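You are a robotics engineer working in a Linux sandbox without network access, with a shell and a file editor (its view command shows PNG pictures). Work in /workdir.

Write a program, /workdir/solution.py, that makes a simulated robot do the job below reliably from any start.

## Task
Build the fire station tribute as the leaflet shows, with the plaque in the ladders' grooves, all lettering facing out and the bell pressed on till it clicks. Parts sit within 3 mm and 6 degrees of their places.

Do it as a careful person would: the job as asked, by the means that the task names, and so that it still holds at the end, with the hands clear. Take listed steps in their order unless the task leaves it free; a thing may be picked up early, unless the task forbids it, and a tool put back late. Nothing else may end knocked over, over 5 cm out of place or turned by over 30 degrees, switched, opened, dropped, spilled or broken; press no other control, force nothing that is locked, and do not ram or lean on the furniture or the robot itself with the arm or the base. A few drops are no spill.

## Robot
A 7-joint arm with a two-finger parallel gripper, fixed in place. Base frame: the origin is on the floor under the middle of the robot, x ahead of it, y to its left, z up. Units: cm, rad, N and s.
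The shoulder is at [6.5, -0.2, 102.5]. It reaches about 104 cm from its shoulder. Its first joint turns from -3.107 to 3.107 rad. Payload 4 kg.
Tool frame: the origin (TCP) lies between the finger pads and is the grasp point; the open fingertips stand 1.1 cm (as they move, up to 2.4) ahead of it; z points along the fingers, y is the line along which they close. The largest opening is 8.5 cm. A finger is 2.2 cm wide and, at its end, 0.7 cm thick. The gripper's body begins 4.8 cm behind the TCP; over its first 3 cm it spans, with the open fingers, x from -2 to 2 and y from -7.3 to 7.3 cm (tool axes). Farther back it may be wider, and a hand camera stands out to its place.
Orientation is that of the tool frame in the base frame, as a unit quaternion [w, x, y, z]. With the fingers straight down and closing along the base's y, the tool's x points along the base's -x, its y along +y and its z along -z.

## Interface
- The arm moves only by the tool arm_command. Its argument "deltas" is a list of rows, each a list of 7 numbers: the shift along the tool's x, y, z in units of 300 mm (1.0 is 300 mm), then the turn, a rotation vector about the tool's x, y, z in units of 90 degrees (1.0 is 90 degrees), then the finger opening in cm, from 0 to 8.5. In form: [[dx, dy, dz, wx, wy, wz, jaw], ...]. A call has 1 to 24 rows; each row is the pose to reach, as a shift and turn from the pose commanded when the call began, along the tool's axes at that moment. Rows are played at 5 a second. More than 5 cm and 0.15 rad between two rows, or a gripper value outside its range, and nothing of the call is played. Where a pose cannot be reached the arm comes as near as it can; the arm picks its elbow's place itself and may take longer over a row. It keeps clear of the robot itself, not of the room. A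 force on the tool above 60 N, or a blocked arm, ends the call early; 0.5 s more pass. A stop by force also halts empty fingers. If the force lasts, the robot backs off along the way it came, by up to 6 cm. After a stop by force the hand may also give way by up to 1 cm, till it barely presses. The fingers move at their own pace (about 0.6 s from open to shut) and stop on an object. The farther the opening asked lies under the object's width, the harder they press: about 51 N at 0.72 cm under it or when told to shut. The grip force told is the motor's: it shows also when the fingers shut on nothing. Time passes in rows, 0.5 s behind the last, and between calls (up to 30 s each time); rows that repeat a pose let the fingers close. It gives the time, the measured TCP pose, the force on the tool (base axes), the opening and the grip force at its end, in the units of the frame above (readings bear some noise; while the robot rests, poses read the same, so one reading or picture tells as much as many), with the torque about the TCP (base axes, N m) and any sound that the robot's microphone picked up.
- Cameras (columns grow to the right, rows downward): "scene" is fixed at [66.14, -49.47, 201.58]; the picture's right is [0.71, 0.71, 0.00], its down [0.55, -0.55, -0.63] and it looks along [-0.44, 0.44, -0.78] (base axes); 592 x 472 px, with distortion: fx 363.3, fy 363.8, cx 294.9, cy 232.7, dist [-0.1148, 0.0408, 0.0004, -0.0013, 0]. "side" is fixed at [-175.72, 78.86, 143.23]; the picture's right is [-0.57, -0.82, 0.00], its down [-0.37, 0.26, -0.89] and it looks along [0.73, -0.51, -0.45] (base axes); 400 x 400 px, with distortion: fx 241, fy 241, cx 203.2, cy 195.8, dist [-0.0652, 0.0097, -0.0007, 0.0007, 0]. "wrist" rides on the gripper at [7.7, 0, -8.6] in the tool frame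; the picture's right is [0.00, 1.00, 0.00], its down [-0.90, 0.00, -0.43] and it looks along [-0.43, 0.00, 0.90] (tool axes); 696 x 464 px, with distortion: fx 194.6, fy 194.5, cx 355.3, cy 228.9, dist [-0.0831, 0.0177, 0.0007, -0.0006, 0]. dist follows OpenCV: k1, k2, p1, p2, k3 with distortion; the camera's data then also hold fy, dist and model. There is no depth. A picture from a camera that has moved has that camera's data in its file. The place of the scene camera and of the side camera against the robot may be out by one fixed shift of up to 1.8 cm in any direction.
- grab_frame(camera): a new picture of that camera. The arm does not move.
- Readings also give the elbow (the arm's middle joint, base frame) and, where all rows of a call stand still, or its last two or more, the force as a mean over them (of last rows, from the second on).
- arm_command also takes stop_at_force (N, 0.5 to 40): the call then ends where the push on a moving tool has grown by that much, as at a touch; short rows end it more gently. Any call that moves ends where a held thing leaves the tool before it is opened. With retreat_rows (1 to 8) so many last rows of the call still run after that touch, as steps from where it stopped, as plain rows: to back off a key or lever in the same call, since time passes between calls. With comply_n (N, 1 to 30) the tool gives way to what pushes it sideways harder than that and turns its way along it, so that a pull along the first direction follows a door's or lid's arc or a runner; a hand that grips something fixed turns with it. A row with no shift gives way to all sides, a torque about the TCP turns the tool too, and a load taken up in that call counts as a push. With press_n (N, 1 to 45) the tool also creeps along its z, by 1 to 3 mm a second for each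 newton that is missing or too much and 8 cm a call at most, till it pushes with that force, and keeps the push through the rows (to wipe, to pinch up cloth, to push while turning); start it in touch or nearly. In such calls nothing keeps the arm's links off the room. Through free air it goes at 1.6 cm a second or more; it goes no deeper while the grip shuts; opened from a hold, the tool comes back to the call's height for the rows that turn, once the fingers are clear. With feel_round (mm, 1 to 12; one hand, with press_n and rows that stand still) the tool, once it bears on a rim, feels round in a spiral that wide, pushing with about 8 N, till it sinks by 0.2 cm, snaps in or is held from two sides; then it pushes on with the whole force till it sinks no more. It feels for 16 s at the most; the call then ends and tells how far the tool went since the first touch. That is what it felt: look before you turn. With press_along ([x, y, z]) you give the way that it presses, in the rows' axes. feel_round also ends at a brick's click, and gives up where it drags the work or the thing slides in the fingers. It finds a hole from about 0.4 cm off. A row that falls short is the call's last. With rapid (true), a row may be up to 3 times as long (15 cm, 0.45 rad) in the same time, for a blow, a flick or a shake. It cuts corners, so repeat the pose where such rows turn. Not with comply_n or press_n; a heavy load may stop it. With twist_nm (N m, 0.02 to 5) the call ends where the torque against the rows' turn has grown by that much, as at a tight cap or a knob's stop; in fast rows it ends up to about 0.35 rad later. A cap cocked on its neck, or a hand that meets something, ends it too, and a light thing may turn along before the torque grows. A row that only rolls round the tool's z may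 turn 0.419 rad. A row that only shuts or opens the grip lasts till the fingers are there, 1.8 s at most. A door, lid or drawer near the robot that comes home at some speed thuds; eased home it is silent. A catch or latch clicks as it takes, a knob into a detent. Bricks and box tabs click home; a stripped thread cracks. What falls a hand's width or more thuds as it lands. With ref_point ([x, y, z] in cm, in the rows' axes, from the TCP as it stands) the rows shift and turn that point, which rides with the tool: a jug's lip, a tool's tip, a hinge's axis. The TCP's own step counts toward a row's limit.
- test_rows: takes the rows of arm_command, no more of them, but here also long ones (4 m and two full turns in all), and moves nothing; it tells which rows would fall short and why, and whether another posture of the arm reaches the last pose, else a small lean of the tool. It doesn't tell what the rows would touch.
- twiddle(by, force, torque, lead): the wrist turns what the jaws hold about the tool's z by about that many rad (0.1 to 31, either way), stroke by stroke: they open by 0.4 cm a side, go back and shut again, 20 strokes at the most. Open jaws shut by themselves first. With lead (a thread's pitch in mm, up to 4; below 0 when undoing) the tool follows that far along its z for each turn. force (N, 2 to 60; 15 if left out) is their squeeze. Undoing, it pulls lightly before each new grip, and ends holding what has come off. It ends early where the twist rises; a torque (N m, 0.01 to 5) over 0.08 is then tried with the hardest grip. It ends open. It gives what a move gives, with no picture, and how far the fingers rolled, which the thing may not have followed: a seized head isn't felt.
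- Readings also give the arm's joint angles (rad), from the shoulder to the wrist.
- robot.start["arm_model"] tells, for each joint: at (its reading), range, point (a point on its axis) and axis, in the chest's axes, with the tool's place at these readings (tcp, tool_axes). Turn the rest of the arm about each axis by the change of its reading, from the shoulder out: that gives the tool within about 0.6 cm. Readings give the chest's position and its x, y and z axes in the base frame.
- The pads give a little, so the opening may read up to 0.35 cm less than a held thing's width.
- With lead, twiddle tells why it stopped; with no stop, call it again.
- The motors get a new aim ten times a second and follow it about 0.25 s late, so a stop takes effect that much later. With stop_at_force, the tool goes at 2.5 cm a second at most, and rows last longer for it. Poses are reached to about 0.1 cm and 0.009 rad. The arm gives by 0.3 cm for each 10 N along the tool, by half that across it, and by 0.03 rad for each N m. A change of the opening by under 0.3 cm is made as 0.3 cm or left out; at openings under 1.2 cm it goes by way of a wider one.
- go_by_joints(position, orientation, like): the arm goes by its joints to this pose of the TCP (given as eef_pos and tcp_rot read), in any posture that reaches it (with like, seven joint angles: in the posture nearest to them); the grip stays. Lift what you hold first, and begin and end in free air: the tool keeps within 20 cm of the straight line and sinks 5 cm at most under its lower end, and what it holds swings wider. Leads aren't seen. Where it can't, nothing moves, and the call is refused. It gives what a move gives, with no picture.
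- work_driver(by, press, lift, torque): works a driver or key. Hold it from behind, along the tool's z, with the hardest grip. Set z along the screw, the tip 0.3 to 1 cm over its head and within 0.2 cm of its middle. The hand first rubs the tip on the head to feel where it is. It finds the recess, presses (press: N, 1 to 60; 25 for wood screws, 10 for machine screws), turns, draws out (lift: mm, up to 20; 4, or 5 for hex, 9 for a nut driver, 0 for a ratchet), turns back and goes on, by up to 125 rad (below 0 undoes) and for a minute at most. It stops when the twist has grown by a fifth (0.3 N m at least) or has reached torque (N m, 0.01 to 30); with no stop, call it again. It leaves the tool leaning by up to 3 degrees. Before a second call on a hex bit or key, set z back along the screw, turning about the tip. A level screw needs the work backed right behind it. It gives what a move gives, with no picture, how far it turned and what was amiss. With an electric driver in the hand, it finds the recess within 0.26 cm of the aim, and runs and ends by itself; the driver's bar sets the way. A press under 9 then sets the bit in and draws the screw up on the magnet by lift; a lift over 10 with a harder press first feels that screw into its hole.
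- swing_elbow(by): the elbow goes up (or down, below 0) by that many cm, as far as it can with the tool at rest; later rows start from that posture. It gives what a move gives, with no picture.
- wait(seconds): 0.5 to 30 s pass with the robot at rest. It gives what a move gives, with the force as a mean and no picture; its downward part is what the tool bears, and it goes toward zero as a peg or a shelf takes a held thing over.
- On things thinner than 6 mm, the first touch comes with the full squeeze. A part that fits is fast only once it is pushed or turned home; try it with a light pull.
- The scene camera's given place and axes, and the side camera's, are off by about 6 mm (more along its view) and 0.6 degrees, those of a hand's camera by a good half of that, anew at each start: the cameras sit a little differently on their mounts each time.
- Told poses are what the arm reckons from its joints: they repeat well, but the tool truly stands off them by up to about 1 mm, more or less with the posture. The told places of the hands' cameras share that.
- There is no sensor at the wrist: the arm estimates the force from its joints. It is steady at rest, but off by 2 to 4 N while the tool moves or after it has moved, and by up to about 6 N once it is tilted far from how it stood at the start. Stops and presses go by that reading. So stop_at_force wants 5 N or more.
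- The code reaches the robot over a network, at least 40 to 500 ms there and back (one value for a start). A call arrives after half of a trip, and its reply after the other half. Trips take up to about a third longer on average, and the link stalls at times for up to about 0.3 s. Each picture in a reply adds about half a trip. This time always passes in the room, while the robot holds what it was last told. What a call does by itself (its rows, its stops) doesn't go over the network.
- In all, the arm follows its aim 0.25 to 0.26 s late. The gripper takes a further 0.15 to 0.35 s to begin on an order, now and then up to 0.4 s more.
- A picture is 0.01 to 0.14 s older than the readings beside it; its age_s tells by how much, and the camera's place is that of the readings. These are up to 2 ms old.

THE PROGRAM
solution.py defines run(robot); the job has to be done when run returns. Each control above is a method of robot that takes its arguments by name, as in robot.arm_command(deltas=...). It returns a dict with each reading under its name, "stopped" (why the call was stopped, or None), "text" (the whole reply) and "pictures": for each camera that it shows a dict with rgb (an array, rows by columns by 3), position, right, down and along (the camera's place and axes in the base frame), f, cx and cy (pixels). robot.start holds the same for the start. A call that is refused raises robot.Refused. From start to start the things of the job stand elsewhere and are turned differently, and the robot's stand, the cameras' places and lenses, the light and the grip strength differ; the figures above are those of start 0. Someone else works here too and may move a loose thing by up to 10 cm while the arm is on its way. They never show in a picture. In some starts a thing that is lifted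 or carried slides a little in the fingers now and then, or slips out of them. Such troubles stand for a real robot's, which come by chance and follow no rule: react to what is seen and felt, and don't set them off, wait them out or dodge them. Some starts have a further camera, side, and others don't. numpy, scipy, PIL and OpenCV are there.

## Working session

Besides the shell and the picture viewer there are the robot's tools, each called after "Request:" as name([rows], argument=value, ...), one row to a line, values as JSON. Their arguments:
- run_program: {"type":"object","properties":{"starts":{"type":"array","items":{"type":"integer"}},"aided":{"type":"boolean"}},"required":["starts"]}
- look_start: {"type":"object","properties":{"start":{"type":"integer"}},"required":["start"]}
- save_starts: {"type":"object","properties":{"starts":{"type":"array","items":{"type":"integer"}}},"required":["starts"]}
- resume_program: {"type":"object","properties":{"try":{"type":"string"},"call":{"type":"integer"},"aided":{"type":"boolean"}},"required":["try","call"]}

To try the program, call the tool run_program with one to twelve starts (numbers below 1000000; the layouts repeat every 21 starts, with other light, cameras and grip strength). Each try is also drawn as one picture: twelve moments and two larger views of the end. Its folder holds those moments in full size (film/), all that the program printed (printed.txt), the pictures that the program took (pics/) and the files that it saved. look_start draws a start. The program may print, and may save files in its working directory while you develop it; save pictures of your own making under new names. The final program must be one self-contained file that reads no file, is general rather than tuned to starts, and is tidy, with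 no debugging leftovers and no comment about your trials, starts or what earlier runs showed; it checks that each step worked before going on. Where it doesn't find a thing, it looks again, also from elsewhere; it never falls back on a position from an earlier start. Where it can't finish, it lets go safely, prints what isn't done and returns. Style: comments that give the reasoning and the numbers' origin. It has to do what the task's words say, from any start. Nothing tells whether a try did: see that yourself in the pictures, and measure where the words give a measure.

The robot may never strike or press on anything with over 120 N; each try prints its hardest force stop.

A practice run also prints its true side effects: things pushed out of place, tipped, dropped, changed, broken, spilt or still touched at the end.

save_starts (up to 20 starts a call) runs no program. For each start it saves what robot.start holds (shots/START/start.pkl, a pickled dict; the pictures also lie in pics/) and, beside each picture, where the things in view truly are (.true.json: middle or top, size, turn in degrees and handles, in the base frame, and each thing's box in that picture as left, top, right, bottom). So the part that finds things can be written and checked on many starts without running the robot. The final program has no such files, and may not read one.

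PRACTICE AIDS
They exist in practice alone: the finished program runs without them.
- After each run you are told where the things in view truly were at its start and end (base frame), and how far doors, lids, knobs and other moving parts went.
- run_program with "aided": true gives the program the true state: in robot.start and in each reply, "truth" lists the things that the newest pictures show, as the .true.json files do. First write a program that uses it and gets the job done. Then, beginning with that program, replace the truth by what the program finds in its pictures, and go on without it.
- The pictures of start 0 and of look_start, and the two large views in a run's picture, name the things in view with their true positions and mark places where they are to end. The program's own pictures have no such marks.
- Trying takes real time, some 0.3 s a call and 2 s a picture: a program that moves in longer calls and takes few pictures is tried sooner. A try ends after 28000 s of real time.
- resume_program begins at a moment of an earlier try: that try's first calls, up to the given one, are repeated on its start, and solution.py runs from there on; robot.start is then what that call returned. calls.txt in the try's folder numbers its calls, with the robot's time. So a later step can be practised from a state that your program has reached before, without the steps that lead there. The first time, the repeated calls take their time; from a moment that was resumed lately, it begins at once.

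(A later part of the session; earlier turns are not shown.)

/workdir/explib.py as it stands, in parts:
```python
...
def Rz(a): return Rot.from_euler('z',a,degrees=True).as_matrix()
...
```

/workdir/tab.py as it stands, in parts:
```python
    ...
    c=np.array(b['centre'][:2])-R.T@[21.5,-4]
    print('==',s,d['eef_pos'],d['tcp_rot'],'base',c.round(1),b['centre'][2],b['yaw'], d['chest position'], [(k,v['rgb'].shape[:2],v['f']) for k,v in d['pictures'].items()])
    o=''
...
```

Request:
run_program(starts=[0], aided=true)

```text
start 0: the program ran to its end; ended at 64 s after 67 calls; force stops 0; side effects: none; picture: runs/003_start0/film.png
truly, at the start (base frame, cm): black name plate middle [33.8, 62.8, 76.4], turned -45.0 degrees; gold name plate middle [23.9, 52.9, 76.4], turned -45.0 degrees; white name plate middle [28.8, 57.8, 76.4], turned -45.0 degrees; gold number two block middle [15.5, 53.2, 75.6], turned -93.0 degrees; gold number four block middle [62.8, 21.1, 75.6], turned 107.0 degrees; grooved model ladder middle [64.9, 37.3, 79.7], turned -45.0 degrees; grooved model ladder middle [70.2, 32.0, 79.7], turned -45.0 degrees; finished plaque middle [61.4, 28.2, 78.6], turned -45.0 degrees; red top beam middle [52.3, 16.1, 75.9], turned -50.0 degrees; yellow model hydrant middle [34.3, 67.1, 77.6], turned 33.0 degrees; gold model bell middle [35.3, 38.7, 76.3], turned 127.0 degrees; blue project board middle [46.2, 43.4, 75.1], turned -45.0 degrees; large red hexagon base middle [49.0, 46.2, 76.4], turned -45.0 degrees
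truly, at the end (base frame, cm): black name plate middle [33.8, 62.8, 76.4], turned -45.0 degrees; gold name plate middle [23.9, 52.9, 76.4], turned -45.0 degrees; white name plate middle [28.8, 57.8, 76.4], turned -45.0 degrees; gold number two block middle [15.5, 53.2, 75.6], turned -93.0 degrees; gold number four block middle [62.8, 21.1, 75.6], turned 107.0 degrees; grooved model ladder middle [64.9, 37.3, 79.7], turned -45.0 degrees; grooved model ladder middle [70.2, 32.0, 79.7], turned -45.0 degrees; finished plaque middle [61.4, 28.2, 78.6], turned -45.0 degrees; red top beam middle [52.3, 16.1, 75.9], turned -50.0 degrees; yellow model hydrant middle [34.3, 67.1, 77.6], turned 33.0 degrees; gold model bell middle [35.3, 38.7, 76.3], turned 127.0 degrees; blue project board middle [46.2, 43.4, 75.1], turned -45.0 degrees; large red hexagon base middle [49.0, 46.2, 76.4], turned -45.0 degrees
```

```bash
cd /workdir; cat > vis.py <<'E'
import numpy as np, cv2, pickle
from explib import *
def proj(pic,P):
    P=np.asarray(P,float); d=P-pic['position']
    x=d@pic['right'];y=d@pic['down'];z=d@pic['along']
    z=np.maximum(z,1e-3);x=x/z;y=y/z
    k1,k2,p1,p2,k3=pic['dist'];r2=x*x+y*y;g=1+k1*r2+k2*r2*r2
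    return np.stack([pic['f']*(x*g+2*p1*x*y+p2*(r2+2*x*x))+pic['cx'],pic['fy']*(y*g+p1*(r2+2*y*y)+2*p2*x*y)+pic['cy']],-1)
def rect(pic,O,eu,ev,ur,vr,ppc):
    u=np.arange(ur[0],ur[1],1/ppc);v=np.arange(vr[1],vr[0],-1/ppc)
    P=O+u[None,:,None]*eu+v[:,None,None]*ev
    m=proj(pic,P).astype(np.float32)
    return cv2.remap(np.ascontiguousarray(pic['rgb'][:,:,::-1]),m[...,0],m[...,1],cv2.INTER_CUBIC)
def grid(im,ur,vr,ppc,step=1):
    im=im.copy()
    for u in np.arange(np.ceil(ur[0]),ur[1],step):
        x=int(round((u-ur[0])*ppc)); cv2.putText(im,f'{u:g}',(x+2,12),0,.4,(0,255,0),1)
        for v in np.arange(np.ceil(vr[0]),vr[1],step):
            y=int(round((vr[1]-v)*ppc)); cv2.drawMarker(im,(x,y),(0,255,0),0,5,1)
    for v in np.arange(np.ceil(vr[0]),vr[1],step):
        y=int(round((vr[1]-v)*ppc)); cv2.putText(im,f'{v:g}',(2,y-2),0,.4,(0,255,0),1)
    return im
def load(f): return pickle.load(open(f,'rb'))
E
python3 -c "
from vis import *
L=Rz(-49); LO=np.array([63.3,69.3,74.0])+L@[0,-9.65,0]
t=np.radians(36); up=L@[0,np.sin(t),np.cos(t)]; n=L@[0,-np.cos(t),np.sin(t)]; rt=L@[1,0,0]
ims=[];k=0
for s,us in ((29,(-15,-5,5,15)),(20,(15,5,-5,-15)),(11,(-10,10))):
    row=[]
    for u in us:
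        row.append((u,rect(load(f'runs/003_start0/l{k}.pkl')['pic'],LO,rt,up,(u-6,u+6),(s-11,s+1),42))); k+=1
    row=[r[1] for r in sorted(row,key=lambda r:r[0])]
    while len(row)<4: row.append(row[0]*0)
    ims.append(np.hstack(row))
cv2.imwrite('pics/leaf.png',np.vstack(ims))
"
```

```text
(no output)
```

View /workdir/pics/leaf.png

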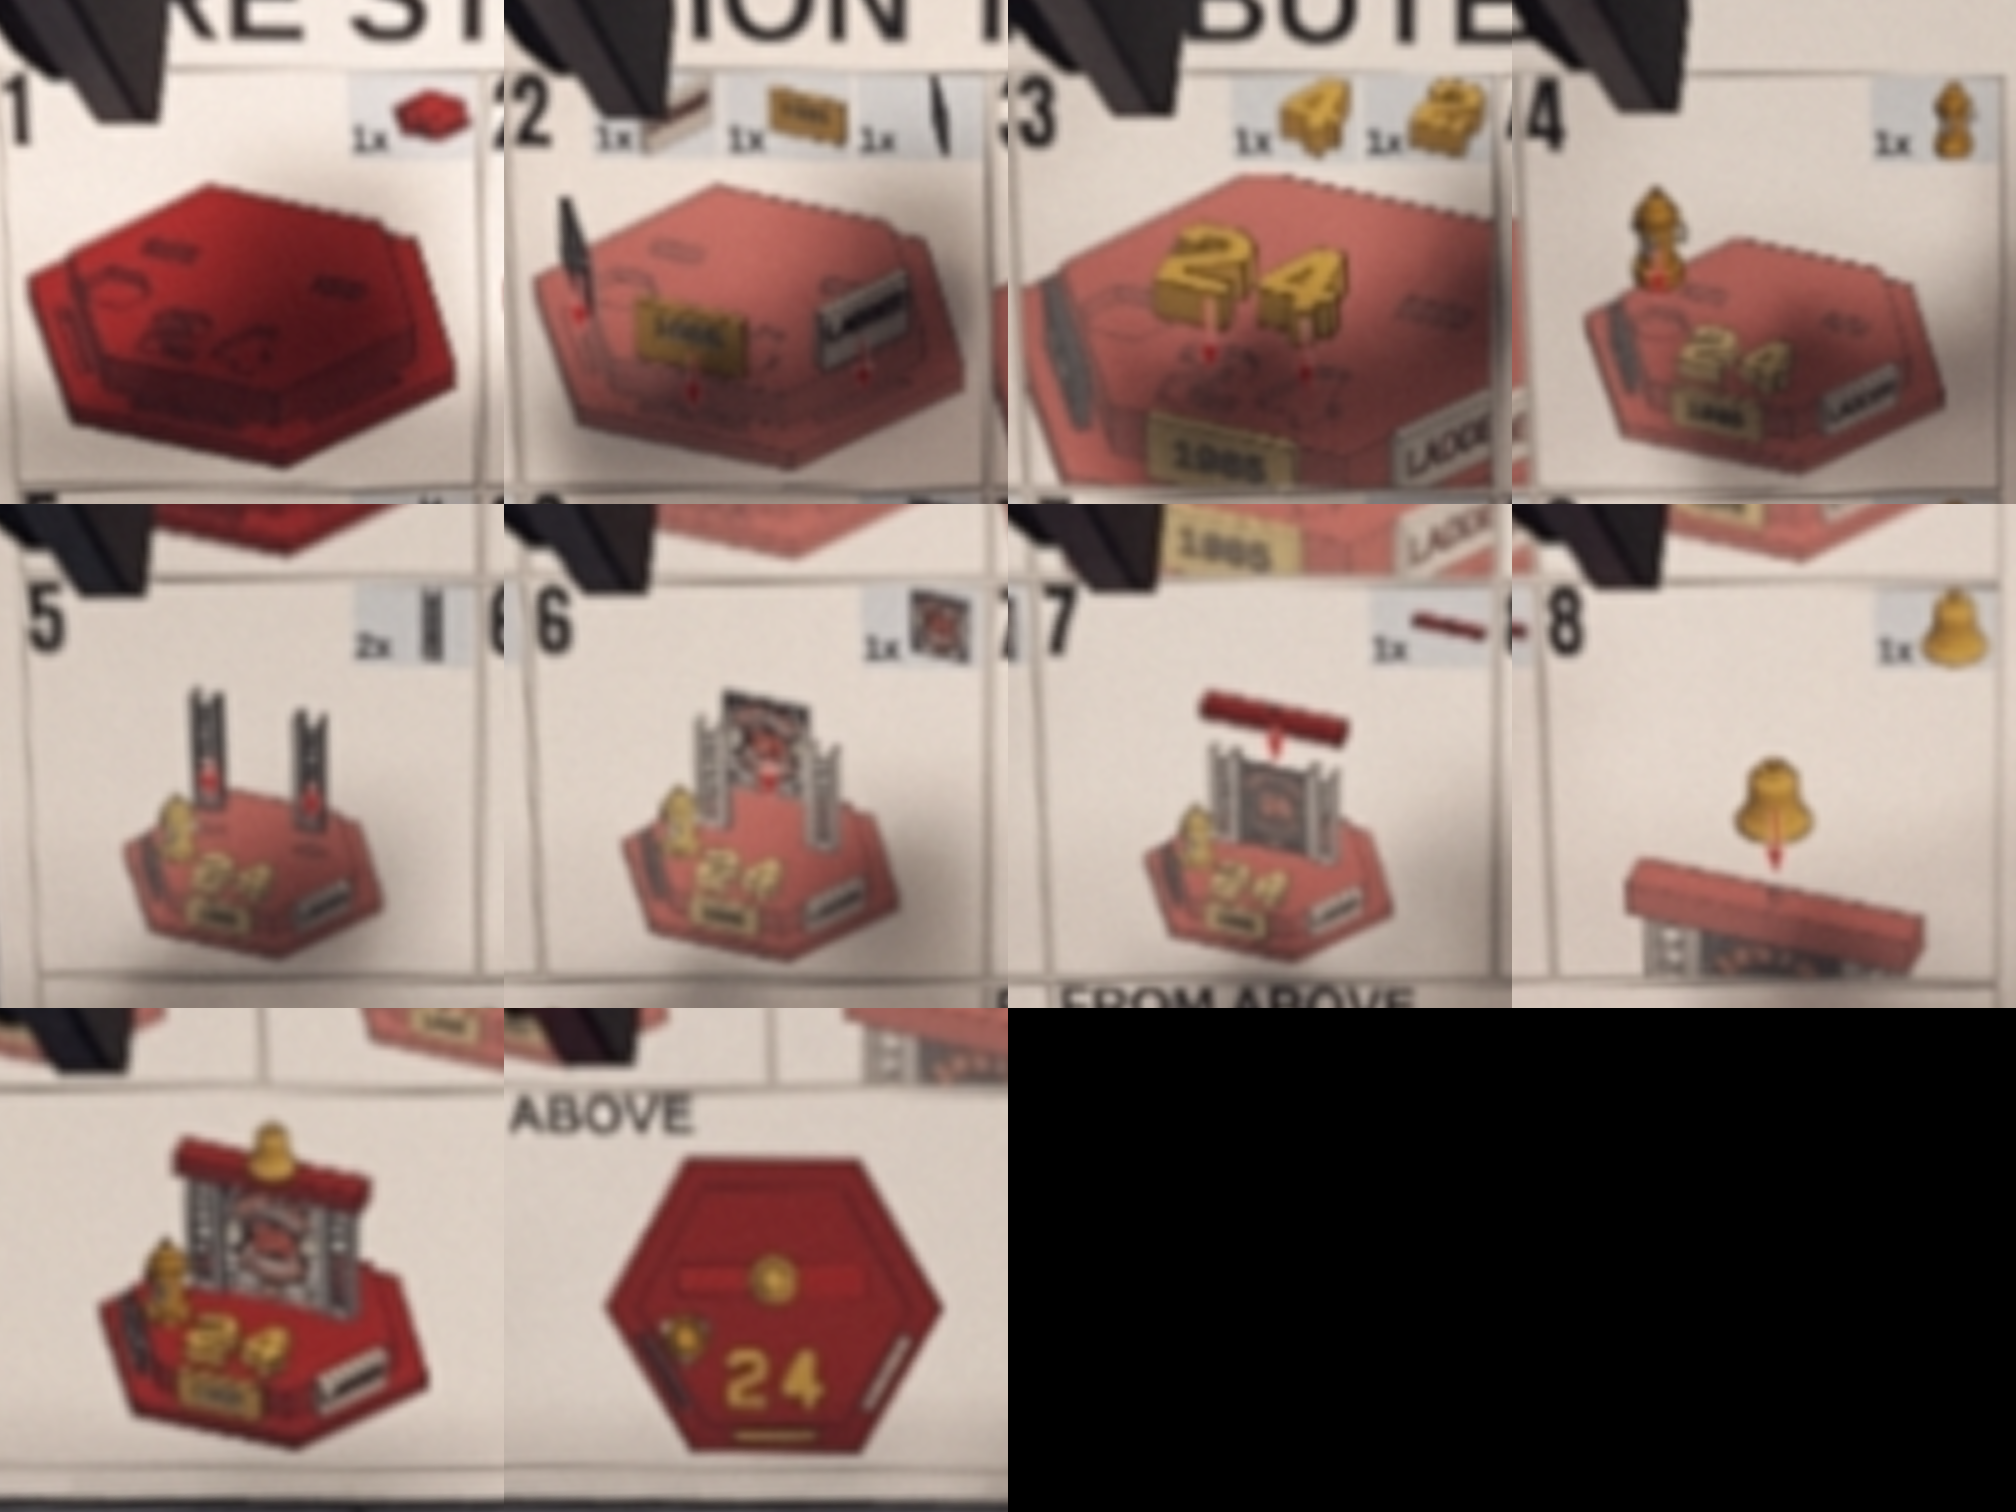

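```bash
cd /workdir; python3 -c "
from vis import *
def crop(n,x0,x1,y0,y1,f):
    im=cv2.rotate(cv2.imread(f'runs/003_start0/{n}.png'),cv2.ROTATE_180)[y0:y1,x0:x1]
    return cv2.resize(im,None,fx=f,fy=f,interpolation=cv2.INTER_CUBIC)
cv2.imwrite('pics/m.png',np.vstack([np.hstack([crop(n,250,450,130,360,3) for n in r]) for r in (['c0','c1','c2'],['c3','c4','c5'])]))
cv2.imwrite('pics/m2.png',np.vstack([np.hstack([crop(n,240,460,130,360,3) for n in r]) for r in (['d1','e0','e1'],['f0','f1','f3'])]))
B=Rz(-45); O=np.array([49.0,46.2,74.9])
im=rect(load('runs/003_start0/b0.pkl')['pic'],O+[0,0,3.0],B[:,0],B[:,1],(-10,10),(-9,6),70)
cv2.imwrite('pics/m3.png',grid(im,(-10,10),(-9,6),70))
"
```

```text
(no output)
```

View /workdir/pics/m.png

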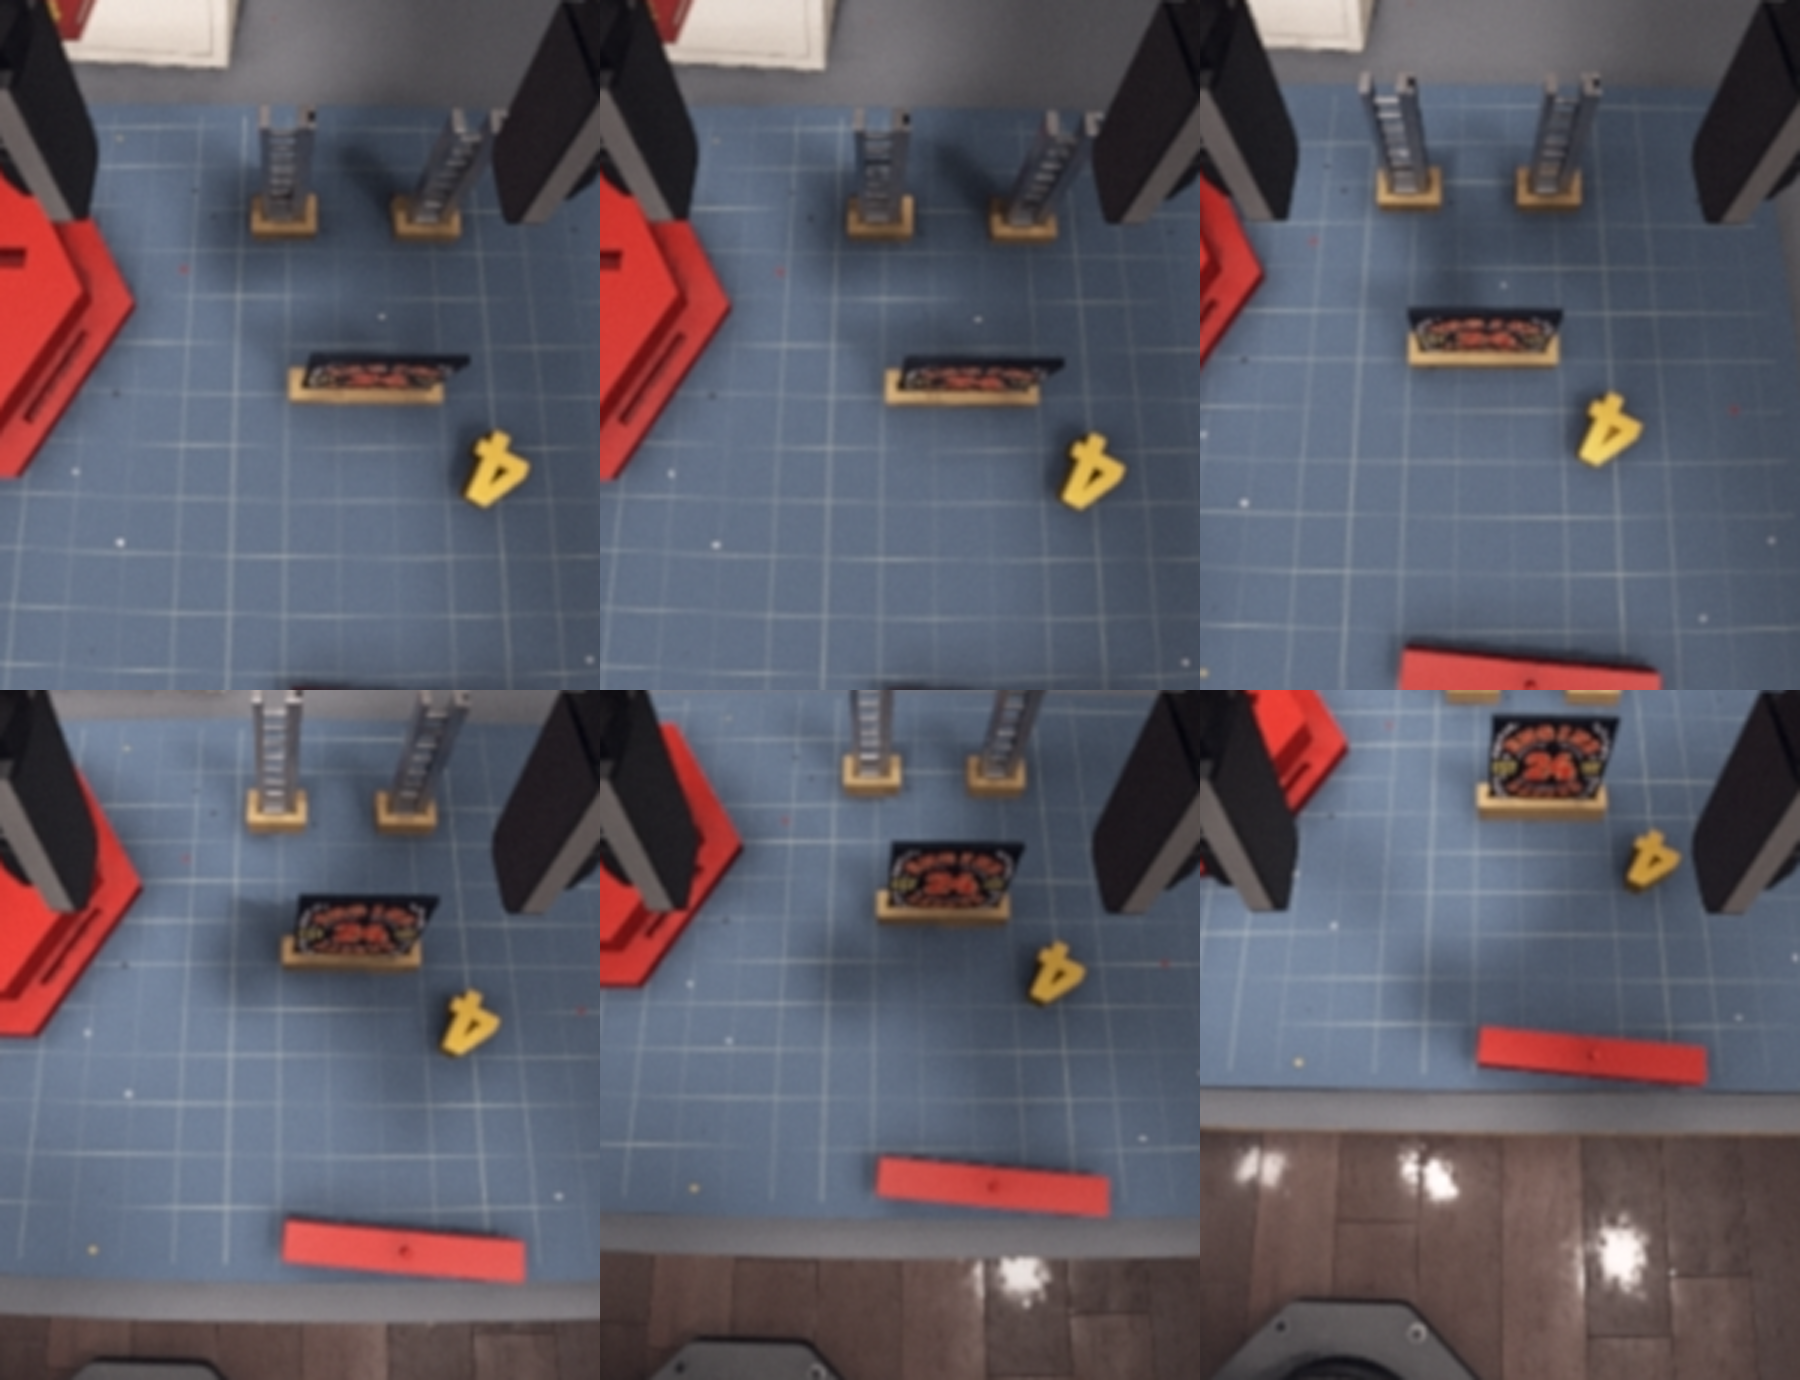

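View /workdir/pics/m2.png

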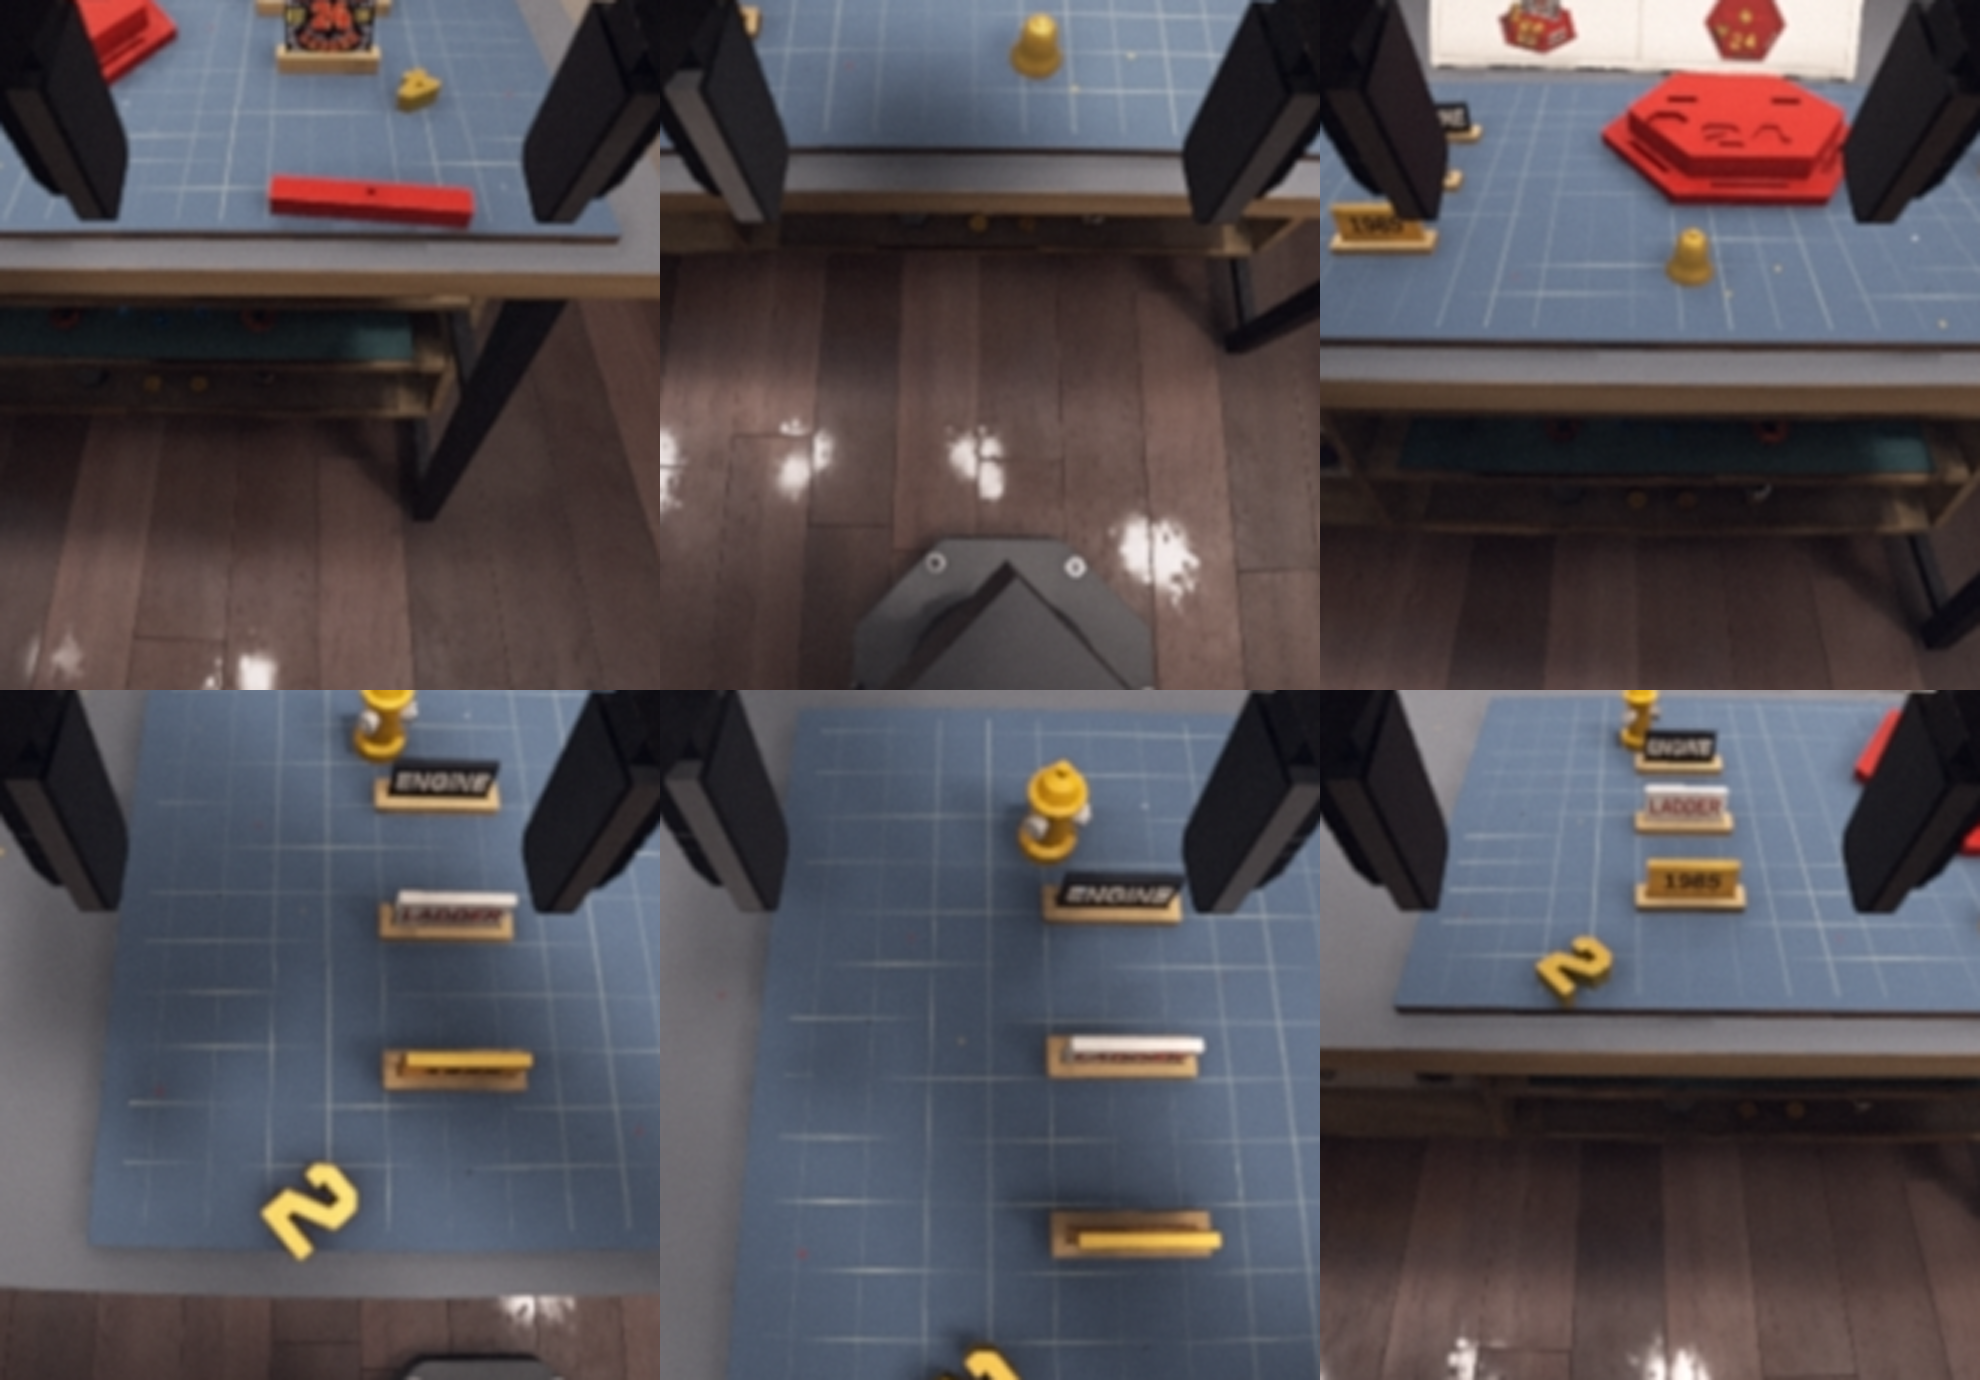

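View /workdir/pics/m3.png

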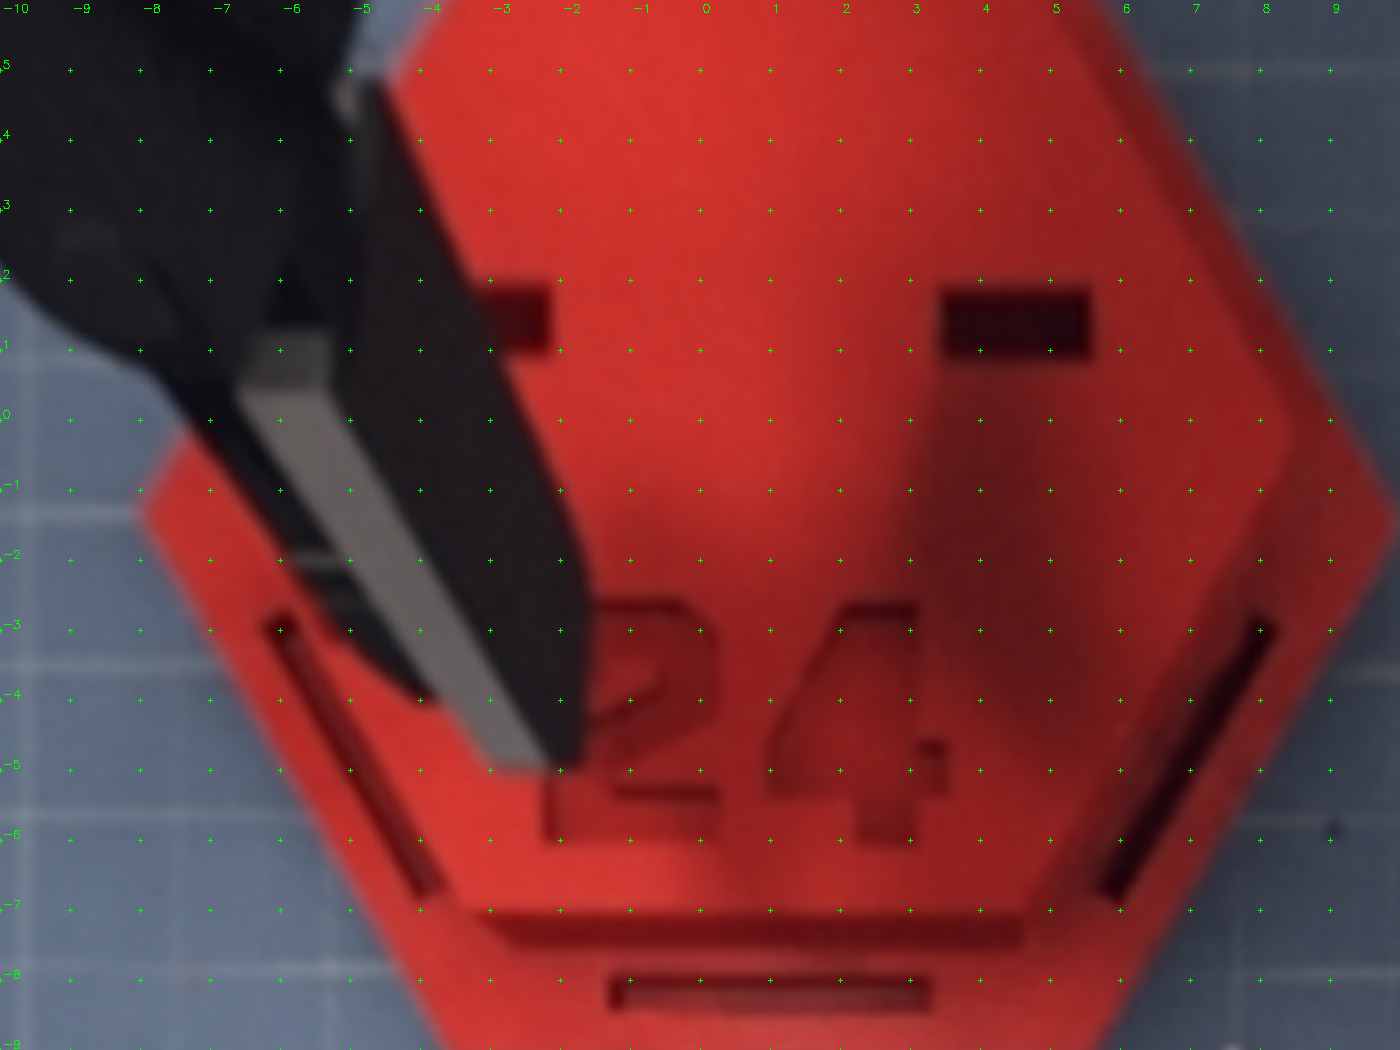

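```bash
cd /workdir; python3 -c "
from vis import *
import glob
for n in ['l%d'%i for i in range(10)]+['b0','b1','b2','c0','c1','c2','c3','d0','e0','f0','f4']:
    d=load(f'runs/003_start0/{n}.pkl'); 
    print(n,(d['pic']['position']-(d['cmd_p']+d['cmd_R']@[7.7,0,-8.6])).round(2), d['pic']['right'].round(3), d['cmd_R'][:,1].round(3))
"; cat runs/003_start0/printed.txt
```

```text
l0 [-2.86 -9.23  2.96] [-0.666  0.746 -0.004] [-0.656  0.755 -0.   ]
l1 [-2.69 -9.13  3.02] [-0.666  0.746 -0.002] [-0.656  0.755  0.   ]
l2 [-2.55 -9.1   3.05] [-0.666  0.746 -0.002] [-0.656  0.755  0.   ]
l3 [-2.42 -8.98  3.07] [-0.666  0.746 -0.002] [-0.656  0.755 -0.   ]
l4 [-3.27 -9.8   4.06] [-0.666  0.746 -0.003] [-0.656  0.755 -0.   ]
l5 [-3.35 -9.91  4.04] [-0.666  0.746 -0.003] [-0.656  0.755 -0.   ]
l6 [ -3.5  -10.     4.05] [-0.666  0.746 -0.003] [-0.656  0.755 -0.   ]
l7 [ -3.56 -10.16   4.03] [-0.666  0.746 -0.003] [-0.656  0.755 -0.   ]
l8 [ -4.3  -10.84   4.99] [-0.666  0.746 -0.003] [-0.656  0.755 -0.   ]
l9 [ -4.08 -10.66   5.09] [-0.666  0.746 -0.002] [-0.656  0.755 -0.   ]
b0 [ -3.34 -10.28   6.96] [-0.716  0.698  0.012] [-0.707  0.707 -0.   ]
b1 [ -3.42 -10.23   6.3 ] [-0.716  0.698  0.012] [-0.707  0.707 -0.   ]
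b2 [ -3.44 -10.26   6.68] [-0.717  0.698  0.011] [-0.707  0.707 -0.   ]
c0 [-7.4  -7.8   8.13] [-0.716  0.698  0.01 ] [-0.707  0.707 -0.   ]
c1 [-11.22  -6.67   8.15] [-0.716  0.698  0.009] [-0.707  0.707 -0.   ]
c2 [-11.38  -6.73   8.33] [-0.711  0.703  0.009] [-0.707  0.707 -0.   ]
c3 [-11.18  -6.79   9.25] [-0.712  0.702  0.008] [-0.707  0.707 -0.   ]
d0 [-11.82  -7.54  12.36] [-0.712  0.702  0.009] [-0.707  0.707 -0.   ]
e0 [-12.03  -7.82  12.68] [-0.713  0.701  0.01 ] [-0.707  0.707 -0.   ]
f0 [-12.13  -7.6    9.71] [-0.714  0.7    0.009] [-0.707  0.707 -0.   ]
f4 [-12.05  -7.85  12.36] [-0.714  0.7    0.008] [-0.707  0.707 -0.   ]
```

```bash
cd /workdir; cat > explib.py <<'E'
import numpy as np, cv2, pickle
from scipy.spatial.transform import Rotation as Rot
def q2R(q): return Rot.from_quat([q[1],q[2],q[3],q[0]]).as_matrix()
def Rz(a): return Rot.from_euler('z',a,degrees=True).as_matrix()
def Rx(a): return Rot.from_euler('x',a,degrees=True).as_matrix()
def Ry(a): return Rot.from_euler('y',a,degrees=True).as_matrix()
def wrap(a): return (a+180)%360-180
FLIP=np.diag([1.,-1,-1])
def tool(yaw,tilt=0,roll=0): return Rz(yaw)@Ry(tilt)@Rx(roll)@FLIP   # tilt>0: hand leans to the camera's side
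def azim(p): return np.degrees(np.arctan2(p[1],p[0]-6))
def yaw_of(R): return np.degrees(np.arctan2(R[0,1],-R[1,1]))
class Arm:
    def __init__(s,robot):
        s.r=robot; s.take(robot.start); s.jaw=8.5
    def take(s,o):
        s.last=o; s.p=np.array(o['eef_pos'],float); s.R=q2R(o['tcp_rot']); s.q=np.array(o['joint angles']); return o
    def go(s,p,R=None,jaw=None,step=4.0,hold=1,**kw):
        R=s.R if R is None else R; p=np.array(p,float)
        if jaw is not None: s.jaw=jaw
        for _ in range(6):
            y0,y1=yaw_of(s.R),yaw_of(R)
            j0=np.degrees(s.q[6]); psi0=j0+wrap(y0-azim(s.p)-j0); psi1=wrap(y1-azim(p))
            dy=psi1-psi0+azim(p)-azim(s.p)
            w=Rot.from_matrix((Rz(dy)@s.R).T@R).as_rotvec()
            d=s.R.T@(p-s.p)
            n=int(max(1,np.ceil(np.linalg.norm(d)/step),np.ceil((np.linalg.norm(w)+abs(np.radians(dy)))/0.14)))
            m=min(n,21)
            rows=[]
            for k in range(1,m+1):
                Rk=s.R.T@Rz(dy*k/n)@s.R@Rot.from_rotvec(w*k/n).as_matrix()
                rows.append([*(d*k/n/30),*(Rot.from_matrix(Rk).as_rotvec()/(np.pi/2)),s.jaw])
            rows+= [rows[-1]]*hold
            o=s.take(s.r.arm_command(deltas=[[float(x) for x in r] for r in rows],**kw))
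            if o['stopped']: print('STOP',o['stopped']); return o
            if m==n: break
        e=np.linalg.norm(s.p-p)
        if e>0.4: print('SHORT',e,o['text'])
        return o
    def err(s,p,R): return (s.p-p).round(2),np.degrees(Rot.from_matrix(s.R@R.T).as_rotvec()).round(2)
    def snap(s,name,cam='wrist'):
        o=s.r.grab_frame(camera=cam)
        pic=o['pictures'][cam]
        d=dict(pic=pic,truth=o.get('truth'),p=s.p,R=s.R,q=s.q,gap=s.last['finger_gap'])
        pickle.dump(d,open(f'{name}.pkl','wb'))
        return o
E
cat explib.py > solution.py; cat >> solution.py <<'E'
def run(robot):
    a=Arm(robot)
    B=Rz(-45); O=np.array([49.0,46.2,74.9])
    def T(yaw,tilt=0): return tool(yaw-45,tilt)
    def W(u,v,z): return O+B@np.array([u,v,z])
    a.go(W(0,-4,25),T(180))
    for i,(u,v,z,y,t) in enumerate([(0,0,25,180,0),(0,0,14,180,0),(0,0,14,90,0),(0,0,14,0,0),(0,0,14,-60,0),(0,0,6,-60,0),(0,0,6,0,0),(0,0,6,90,0),(0,0,6,180,0),(0,0,6,240,0),
            (3,-4,5,180,0),(-1,-1,5,180,0),(0,-10,5,90,0),(4,-10,5,90,0),(-4,-8,5,90,0),(-5,-3,5,0,0),(0,-2,8,0,-25),(0,-2,8,90,-25),(0,-2,8,180,-25),(0,-2,7,180,25),(0,-2,7,0,25)]):
        p,R=W(u,v,z),T(y,t)
        a.go(p,R); e=a.err(p,R); a.go(p,R); e2=a.err(p,R); print(i,e,e2,a.q,a.last['force']); a.snap(f'b{i}')
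    a.go(W(0,-4,16),T(0))
    p=W(0,-4,16);R=T(0)
    for k in range(8):
        p=p+[0.03,0,0]; a.go(p,R); print(a.err(p,R))
    # ladders
    for i,(u,v,z,y,t) in enumerate([(17.5,5,14,0,0),(17.5,5,9.5,0,0),(12,5,10,0,0),(17.5,5,14,90,0),(17.5,-1,10,90,0),(17.5,5,9.5,90,20),(17.5,5,14,90,0)]):
        if i==2: a.go(W(17.5,5,12),T(0));a.go(W(12,5,12),T(0))
        if i==3: a.go(W(12,5,14),T(0))
        if i==5: a.go(W(17.5,-1,12),T(90));a.go(W(17.5,5,12),T(90,20)); a.snap('c5'); continue
        a.go(W(u,v,z),T(y,t)); a.snap(f'c{i}')
    a.go(W(0,-10,16),T(90))
    for i,(u,v,z,y,t) in enumerate([(-4.4,-21,3,90,0),(-4.4,-18,3,90,30),(-4.4,-18,8,90,0)]):
        a.go(W(u,v,z),T(y,t)); a.snap(f'e{i}')
    a.go(W(-25.2,4.3,12),T(90))
    for i,(u,v,z,y,t) in enumerate([(-25.2,-3.4,6.5,90,0),(-25.2,4.3,7,90,0),(-25.2,4.3,7,180,0),(-25.2,4.3,7,180,30),(-25.2,4.3,7,240,30),(-25.2,4.3,7,120,30),(-25.2,4.3,7,0,30),(-25.2,4.3,12,0,0)]):
        if i==1: a.go(W(-25.2,-3.4,8),T(90))
        a.go(W(u,v,z),T(y,t)); a.snap(f'f{i}')
E
```

```text
(no output)
```

Request:
run_program(starts=[0], aided=true)

```text
start 0: the program ran to its end; ended at 139 s after 127 calls; force stops 0; side effects: none; picture: runs/004_start0/film.png
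truly, at the start (base frame, cm): black name plate middle [33.8, 62.8, 76.4], turned -45.0 degrees; gold name plate middle [23.9, 52.9, 76.4], turned -45.0 degrees; white name plate middle [28.8, 57.8, 76.4], turned -45.0 degrees; gold number two block middle [15.5, 53.2, 75.6], turned -93.0 degrees; gold number four block middle [62.8, 21.1, 75.6], turned 107.0 degrees; grooved model ladder middle [64.9, 37.3, 79.7], turned -45.0 degrees; grooved model ladder middle [70.2, 32.0, 79.7], turned -45.0 degrees; finished plaque middle [61.4, 28.2, 78.6], turned -45.0 degrees; red top beam middle [52.3, 16.1, 75.9], turned -50.0 degrees; yellow model hydrant middle [34.3, 67.1, 77.6], turned 33.0 degrees; gold model bell middle [35.3, 38.7, 76.3], turned 127.0 degrees; blue project board middle [46.2, 43.4, 75.1], turned -45.0 degrees; large red hexagon base middle [49.0, 46.2, 76.4], turned -45.0 degrees
truly, at the end (base frame, cm): black name plate middle [33.8, 62.8, 76.4], turned -45.0 degrees; gold name plate middle [23.9, 52.9, 76.4], turned -45.0 degrees; white name plate middle [28.8, 57.8, 76.4], turned -45.0 degrees; gold number two block middle [15.5, 53.2, 75.6], turned -93.0 degrees; gold number four block middle [62.8, 21.1, 75.6], turned 107.0 degrees; grooved model ladder middle [64.9, 37.3, 79.7], turned -45.0 degrees; grooved model ladder middle [70.2, 32.0, 79.7], turned -45.0 degrees; finished plaque middle [61.4, 28.2, 78.6], turned -45.0 degrees; red top beam middle [52.3, 16.1, 75.9], turned -50.0 degrees; yellow model hydrant middle [34.1, 66.0, 77.6], turned 24.0 degrees; gold model bell middle [35.3, 38.7, 76.3], turned 127.0 degrees; large red hexagon base middle [49.0, 46.2, 76.4], turned -45.0 degrees; blue project board middle [46.2, 43.4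, 75.1], turned -45.0 degrees; leaflet middle [63.3, 69.3, 87.3], turned -49.0 degrees; small red hexagon middle [16.5, 91.4, 74.8], turned -45.0 degrees; black packet middle [23.2, 97.4, 74.9], turned -42.0 degrees
.13]))
(array([-0.03, -0.02,  0.01]), array([-0.24, -0.27,  0.33]))
(array([ 0.01, -0.1 ,  0.01]), array([ 0.04,  0.11, -0.03]))
(array([-0.02,  0.03,  0.  ]), array([ 0.04,  0.11, -0.03]))
SHORT 3.0568102756556113 t: 101.0
eef_pos: [62.74, 35.21, 86.81]
tcp_rot: [0.03, 0.921, 0.381, -0.08]
force: [1.7, 0.4, -0.3]
moment: [0.1, 0.19, -0.02]
finger_gap: 8.53
finger_force: 0.3
joint angles: [0.56, 1.347, -0.353, 0.066, 0.38, 1.901, 0.211]
elbow: [40.99, 21.32, 112.0]
out of reach, approached as far as the arm can: row 2 (row 2: joint 4 at its end (1 is at the shoulder); short by 1.1 cm and 0.052 rad)
joints allow a turn about the tool's z of: [3.142, -2.793]
chest position: [-0.02, -0.0, 102.48]
chest axes: [[1.0, 0.0, 0.0], [0.0, 1.0, 0.0], [0.0, 0.0, 1.0]]
SHORT 0.896183225185665 t: 112.6
eef_pos: [34.11, 66.23, 86.58]
tcp_rot: [0.0, 0.924, 0.384, 0.001]
force: [0.9, -1.4, 0.4]
moment: [0.36, 0.03, 0.02]
finger_gap: 8.53
finger_force: 0.1
joint angles: [1.168, 1.351, -0.103, 0.037, 0.105, 1.754, -0.384]
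elbow: [22.6, 37.5, 111.69]
out of reach, approached as far as the arm can: row 8 (row 8: joint 4 at its end (1 is at the shoulder); short by 0.8 cm and 0.0 rad)
joints allow a turn about the tool's z of: [2.618, -3.316]
chest position: [-0.02, -0.0, 102.48]
chest axes: [[1.0, 0.0, 0.0], [0.0, 1.0, 0.0], [0.0, 0.0, 1.0]]
SHORT 0.826665490485813 t: 134.6
eef_pos: [34.07, 66.25, 81.83]
tcp_rot: [0.252, 0.204, 0.945, -0.043]
force: [0.5, 0.6, -0.7]
moment: [0.16, -0.12, -0.07]
finger_gap: 8.53
finger_force: 0.0
joint angles: [1.417, 1.477, 2.03, 0.035, -1.508, 1.763, 1.41]
elbow: [13.81, 41.2, 105.89]
out of reach, approached as far as the arm can: row 1 (row 1: joint 4 at its end (1 is at the shoulder); short by 0.2 cm and 0.122 rad)
joints allow a turn about the tool's z of: [4.538, -1.571]
chest position: [-0.02, -0.0, 102.48]
chest axes: [[1.0, 0.0, 0.0], [0.0, 1.0, 0.0], [0.0, 0.0, 1.0]]
SHORT 5.1871914531699925 t: 139.2
eef_pos: [33.98, 65.7, 81.9]
tcp_rot: [0.242, 0.245, 0.938, -0.042]
force: [1.3, 0.3, -1.6]
moment: [0.09, -0.05, -0.12]
finger_gap: 8.53
finger_force: 0.0
joint angles: [1.415, 1.475, 2.011, 0.054, -1.51, 1.78, 1.347]
elbow: [13.9, 41.21, 106.0]
out of reach, approached as far as the arm can: row 1 (row 1: joint 4 at its end (1 is at the shoulder); short by 0.2 cm and 0.105 rad)
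joints allow a turn about the tool's z of: [4.363, -1.571]
chest position: [-0.02, -0.0, 102.48]
chest axes: [[1.0, 0.0, 0.0], [0.0, 1.0, 0.0], [0.0, 0.0, 1.0]]
```

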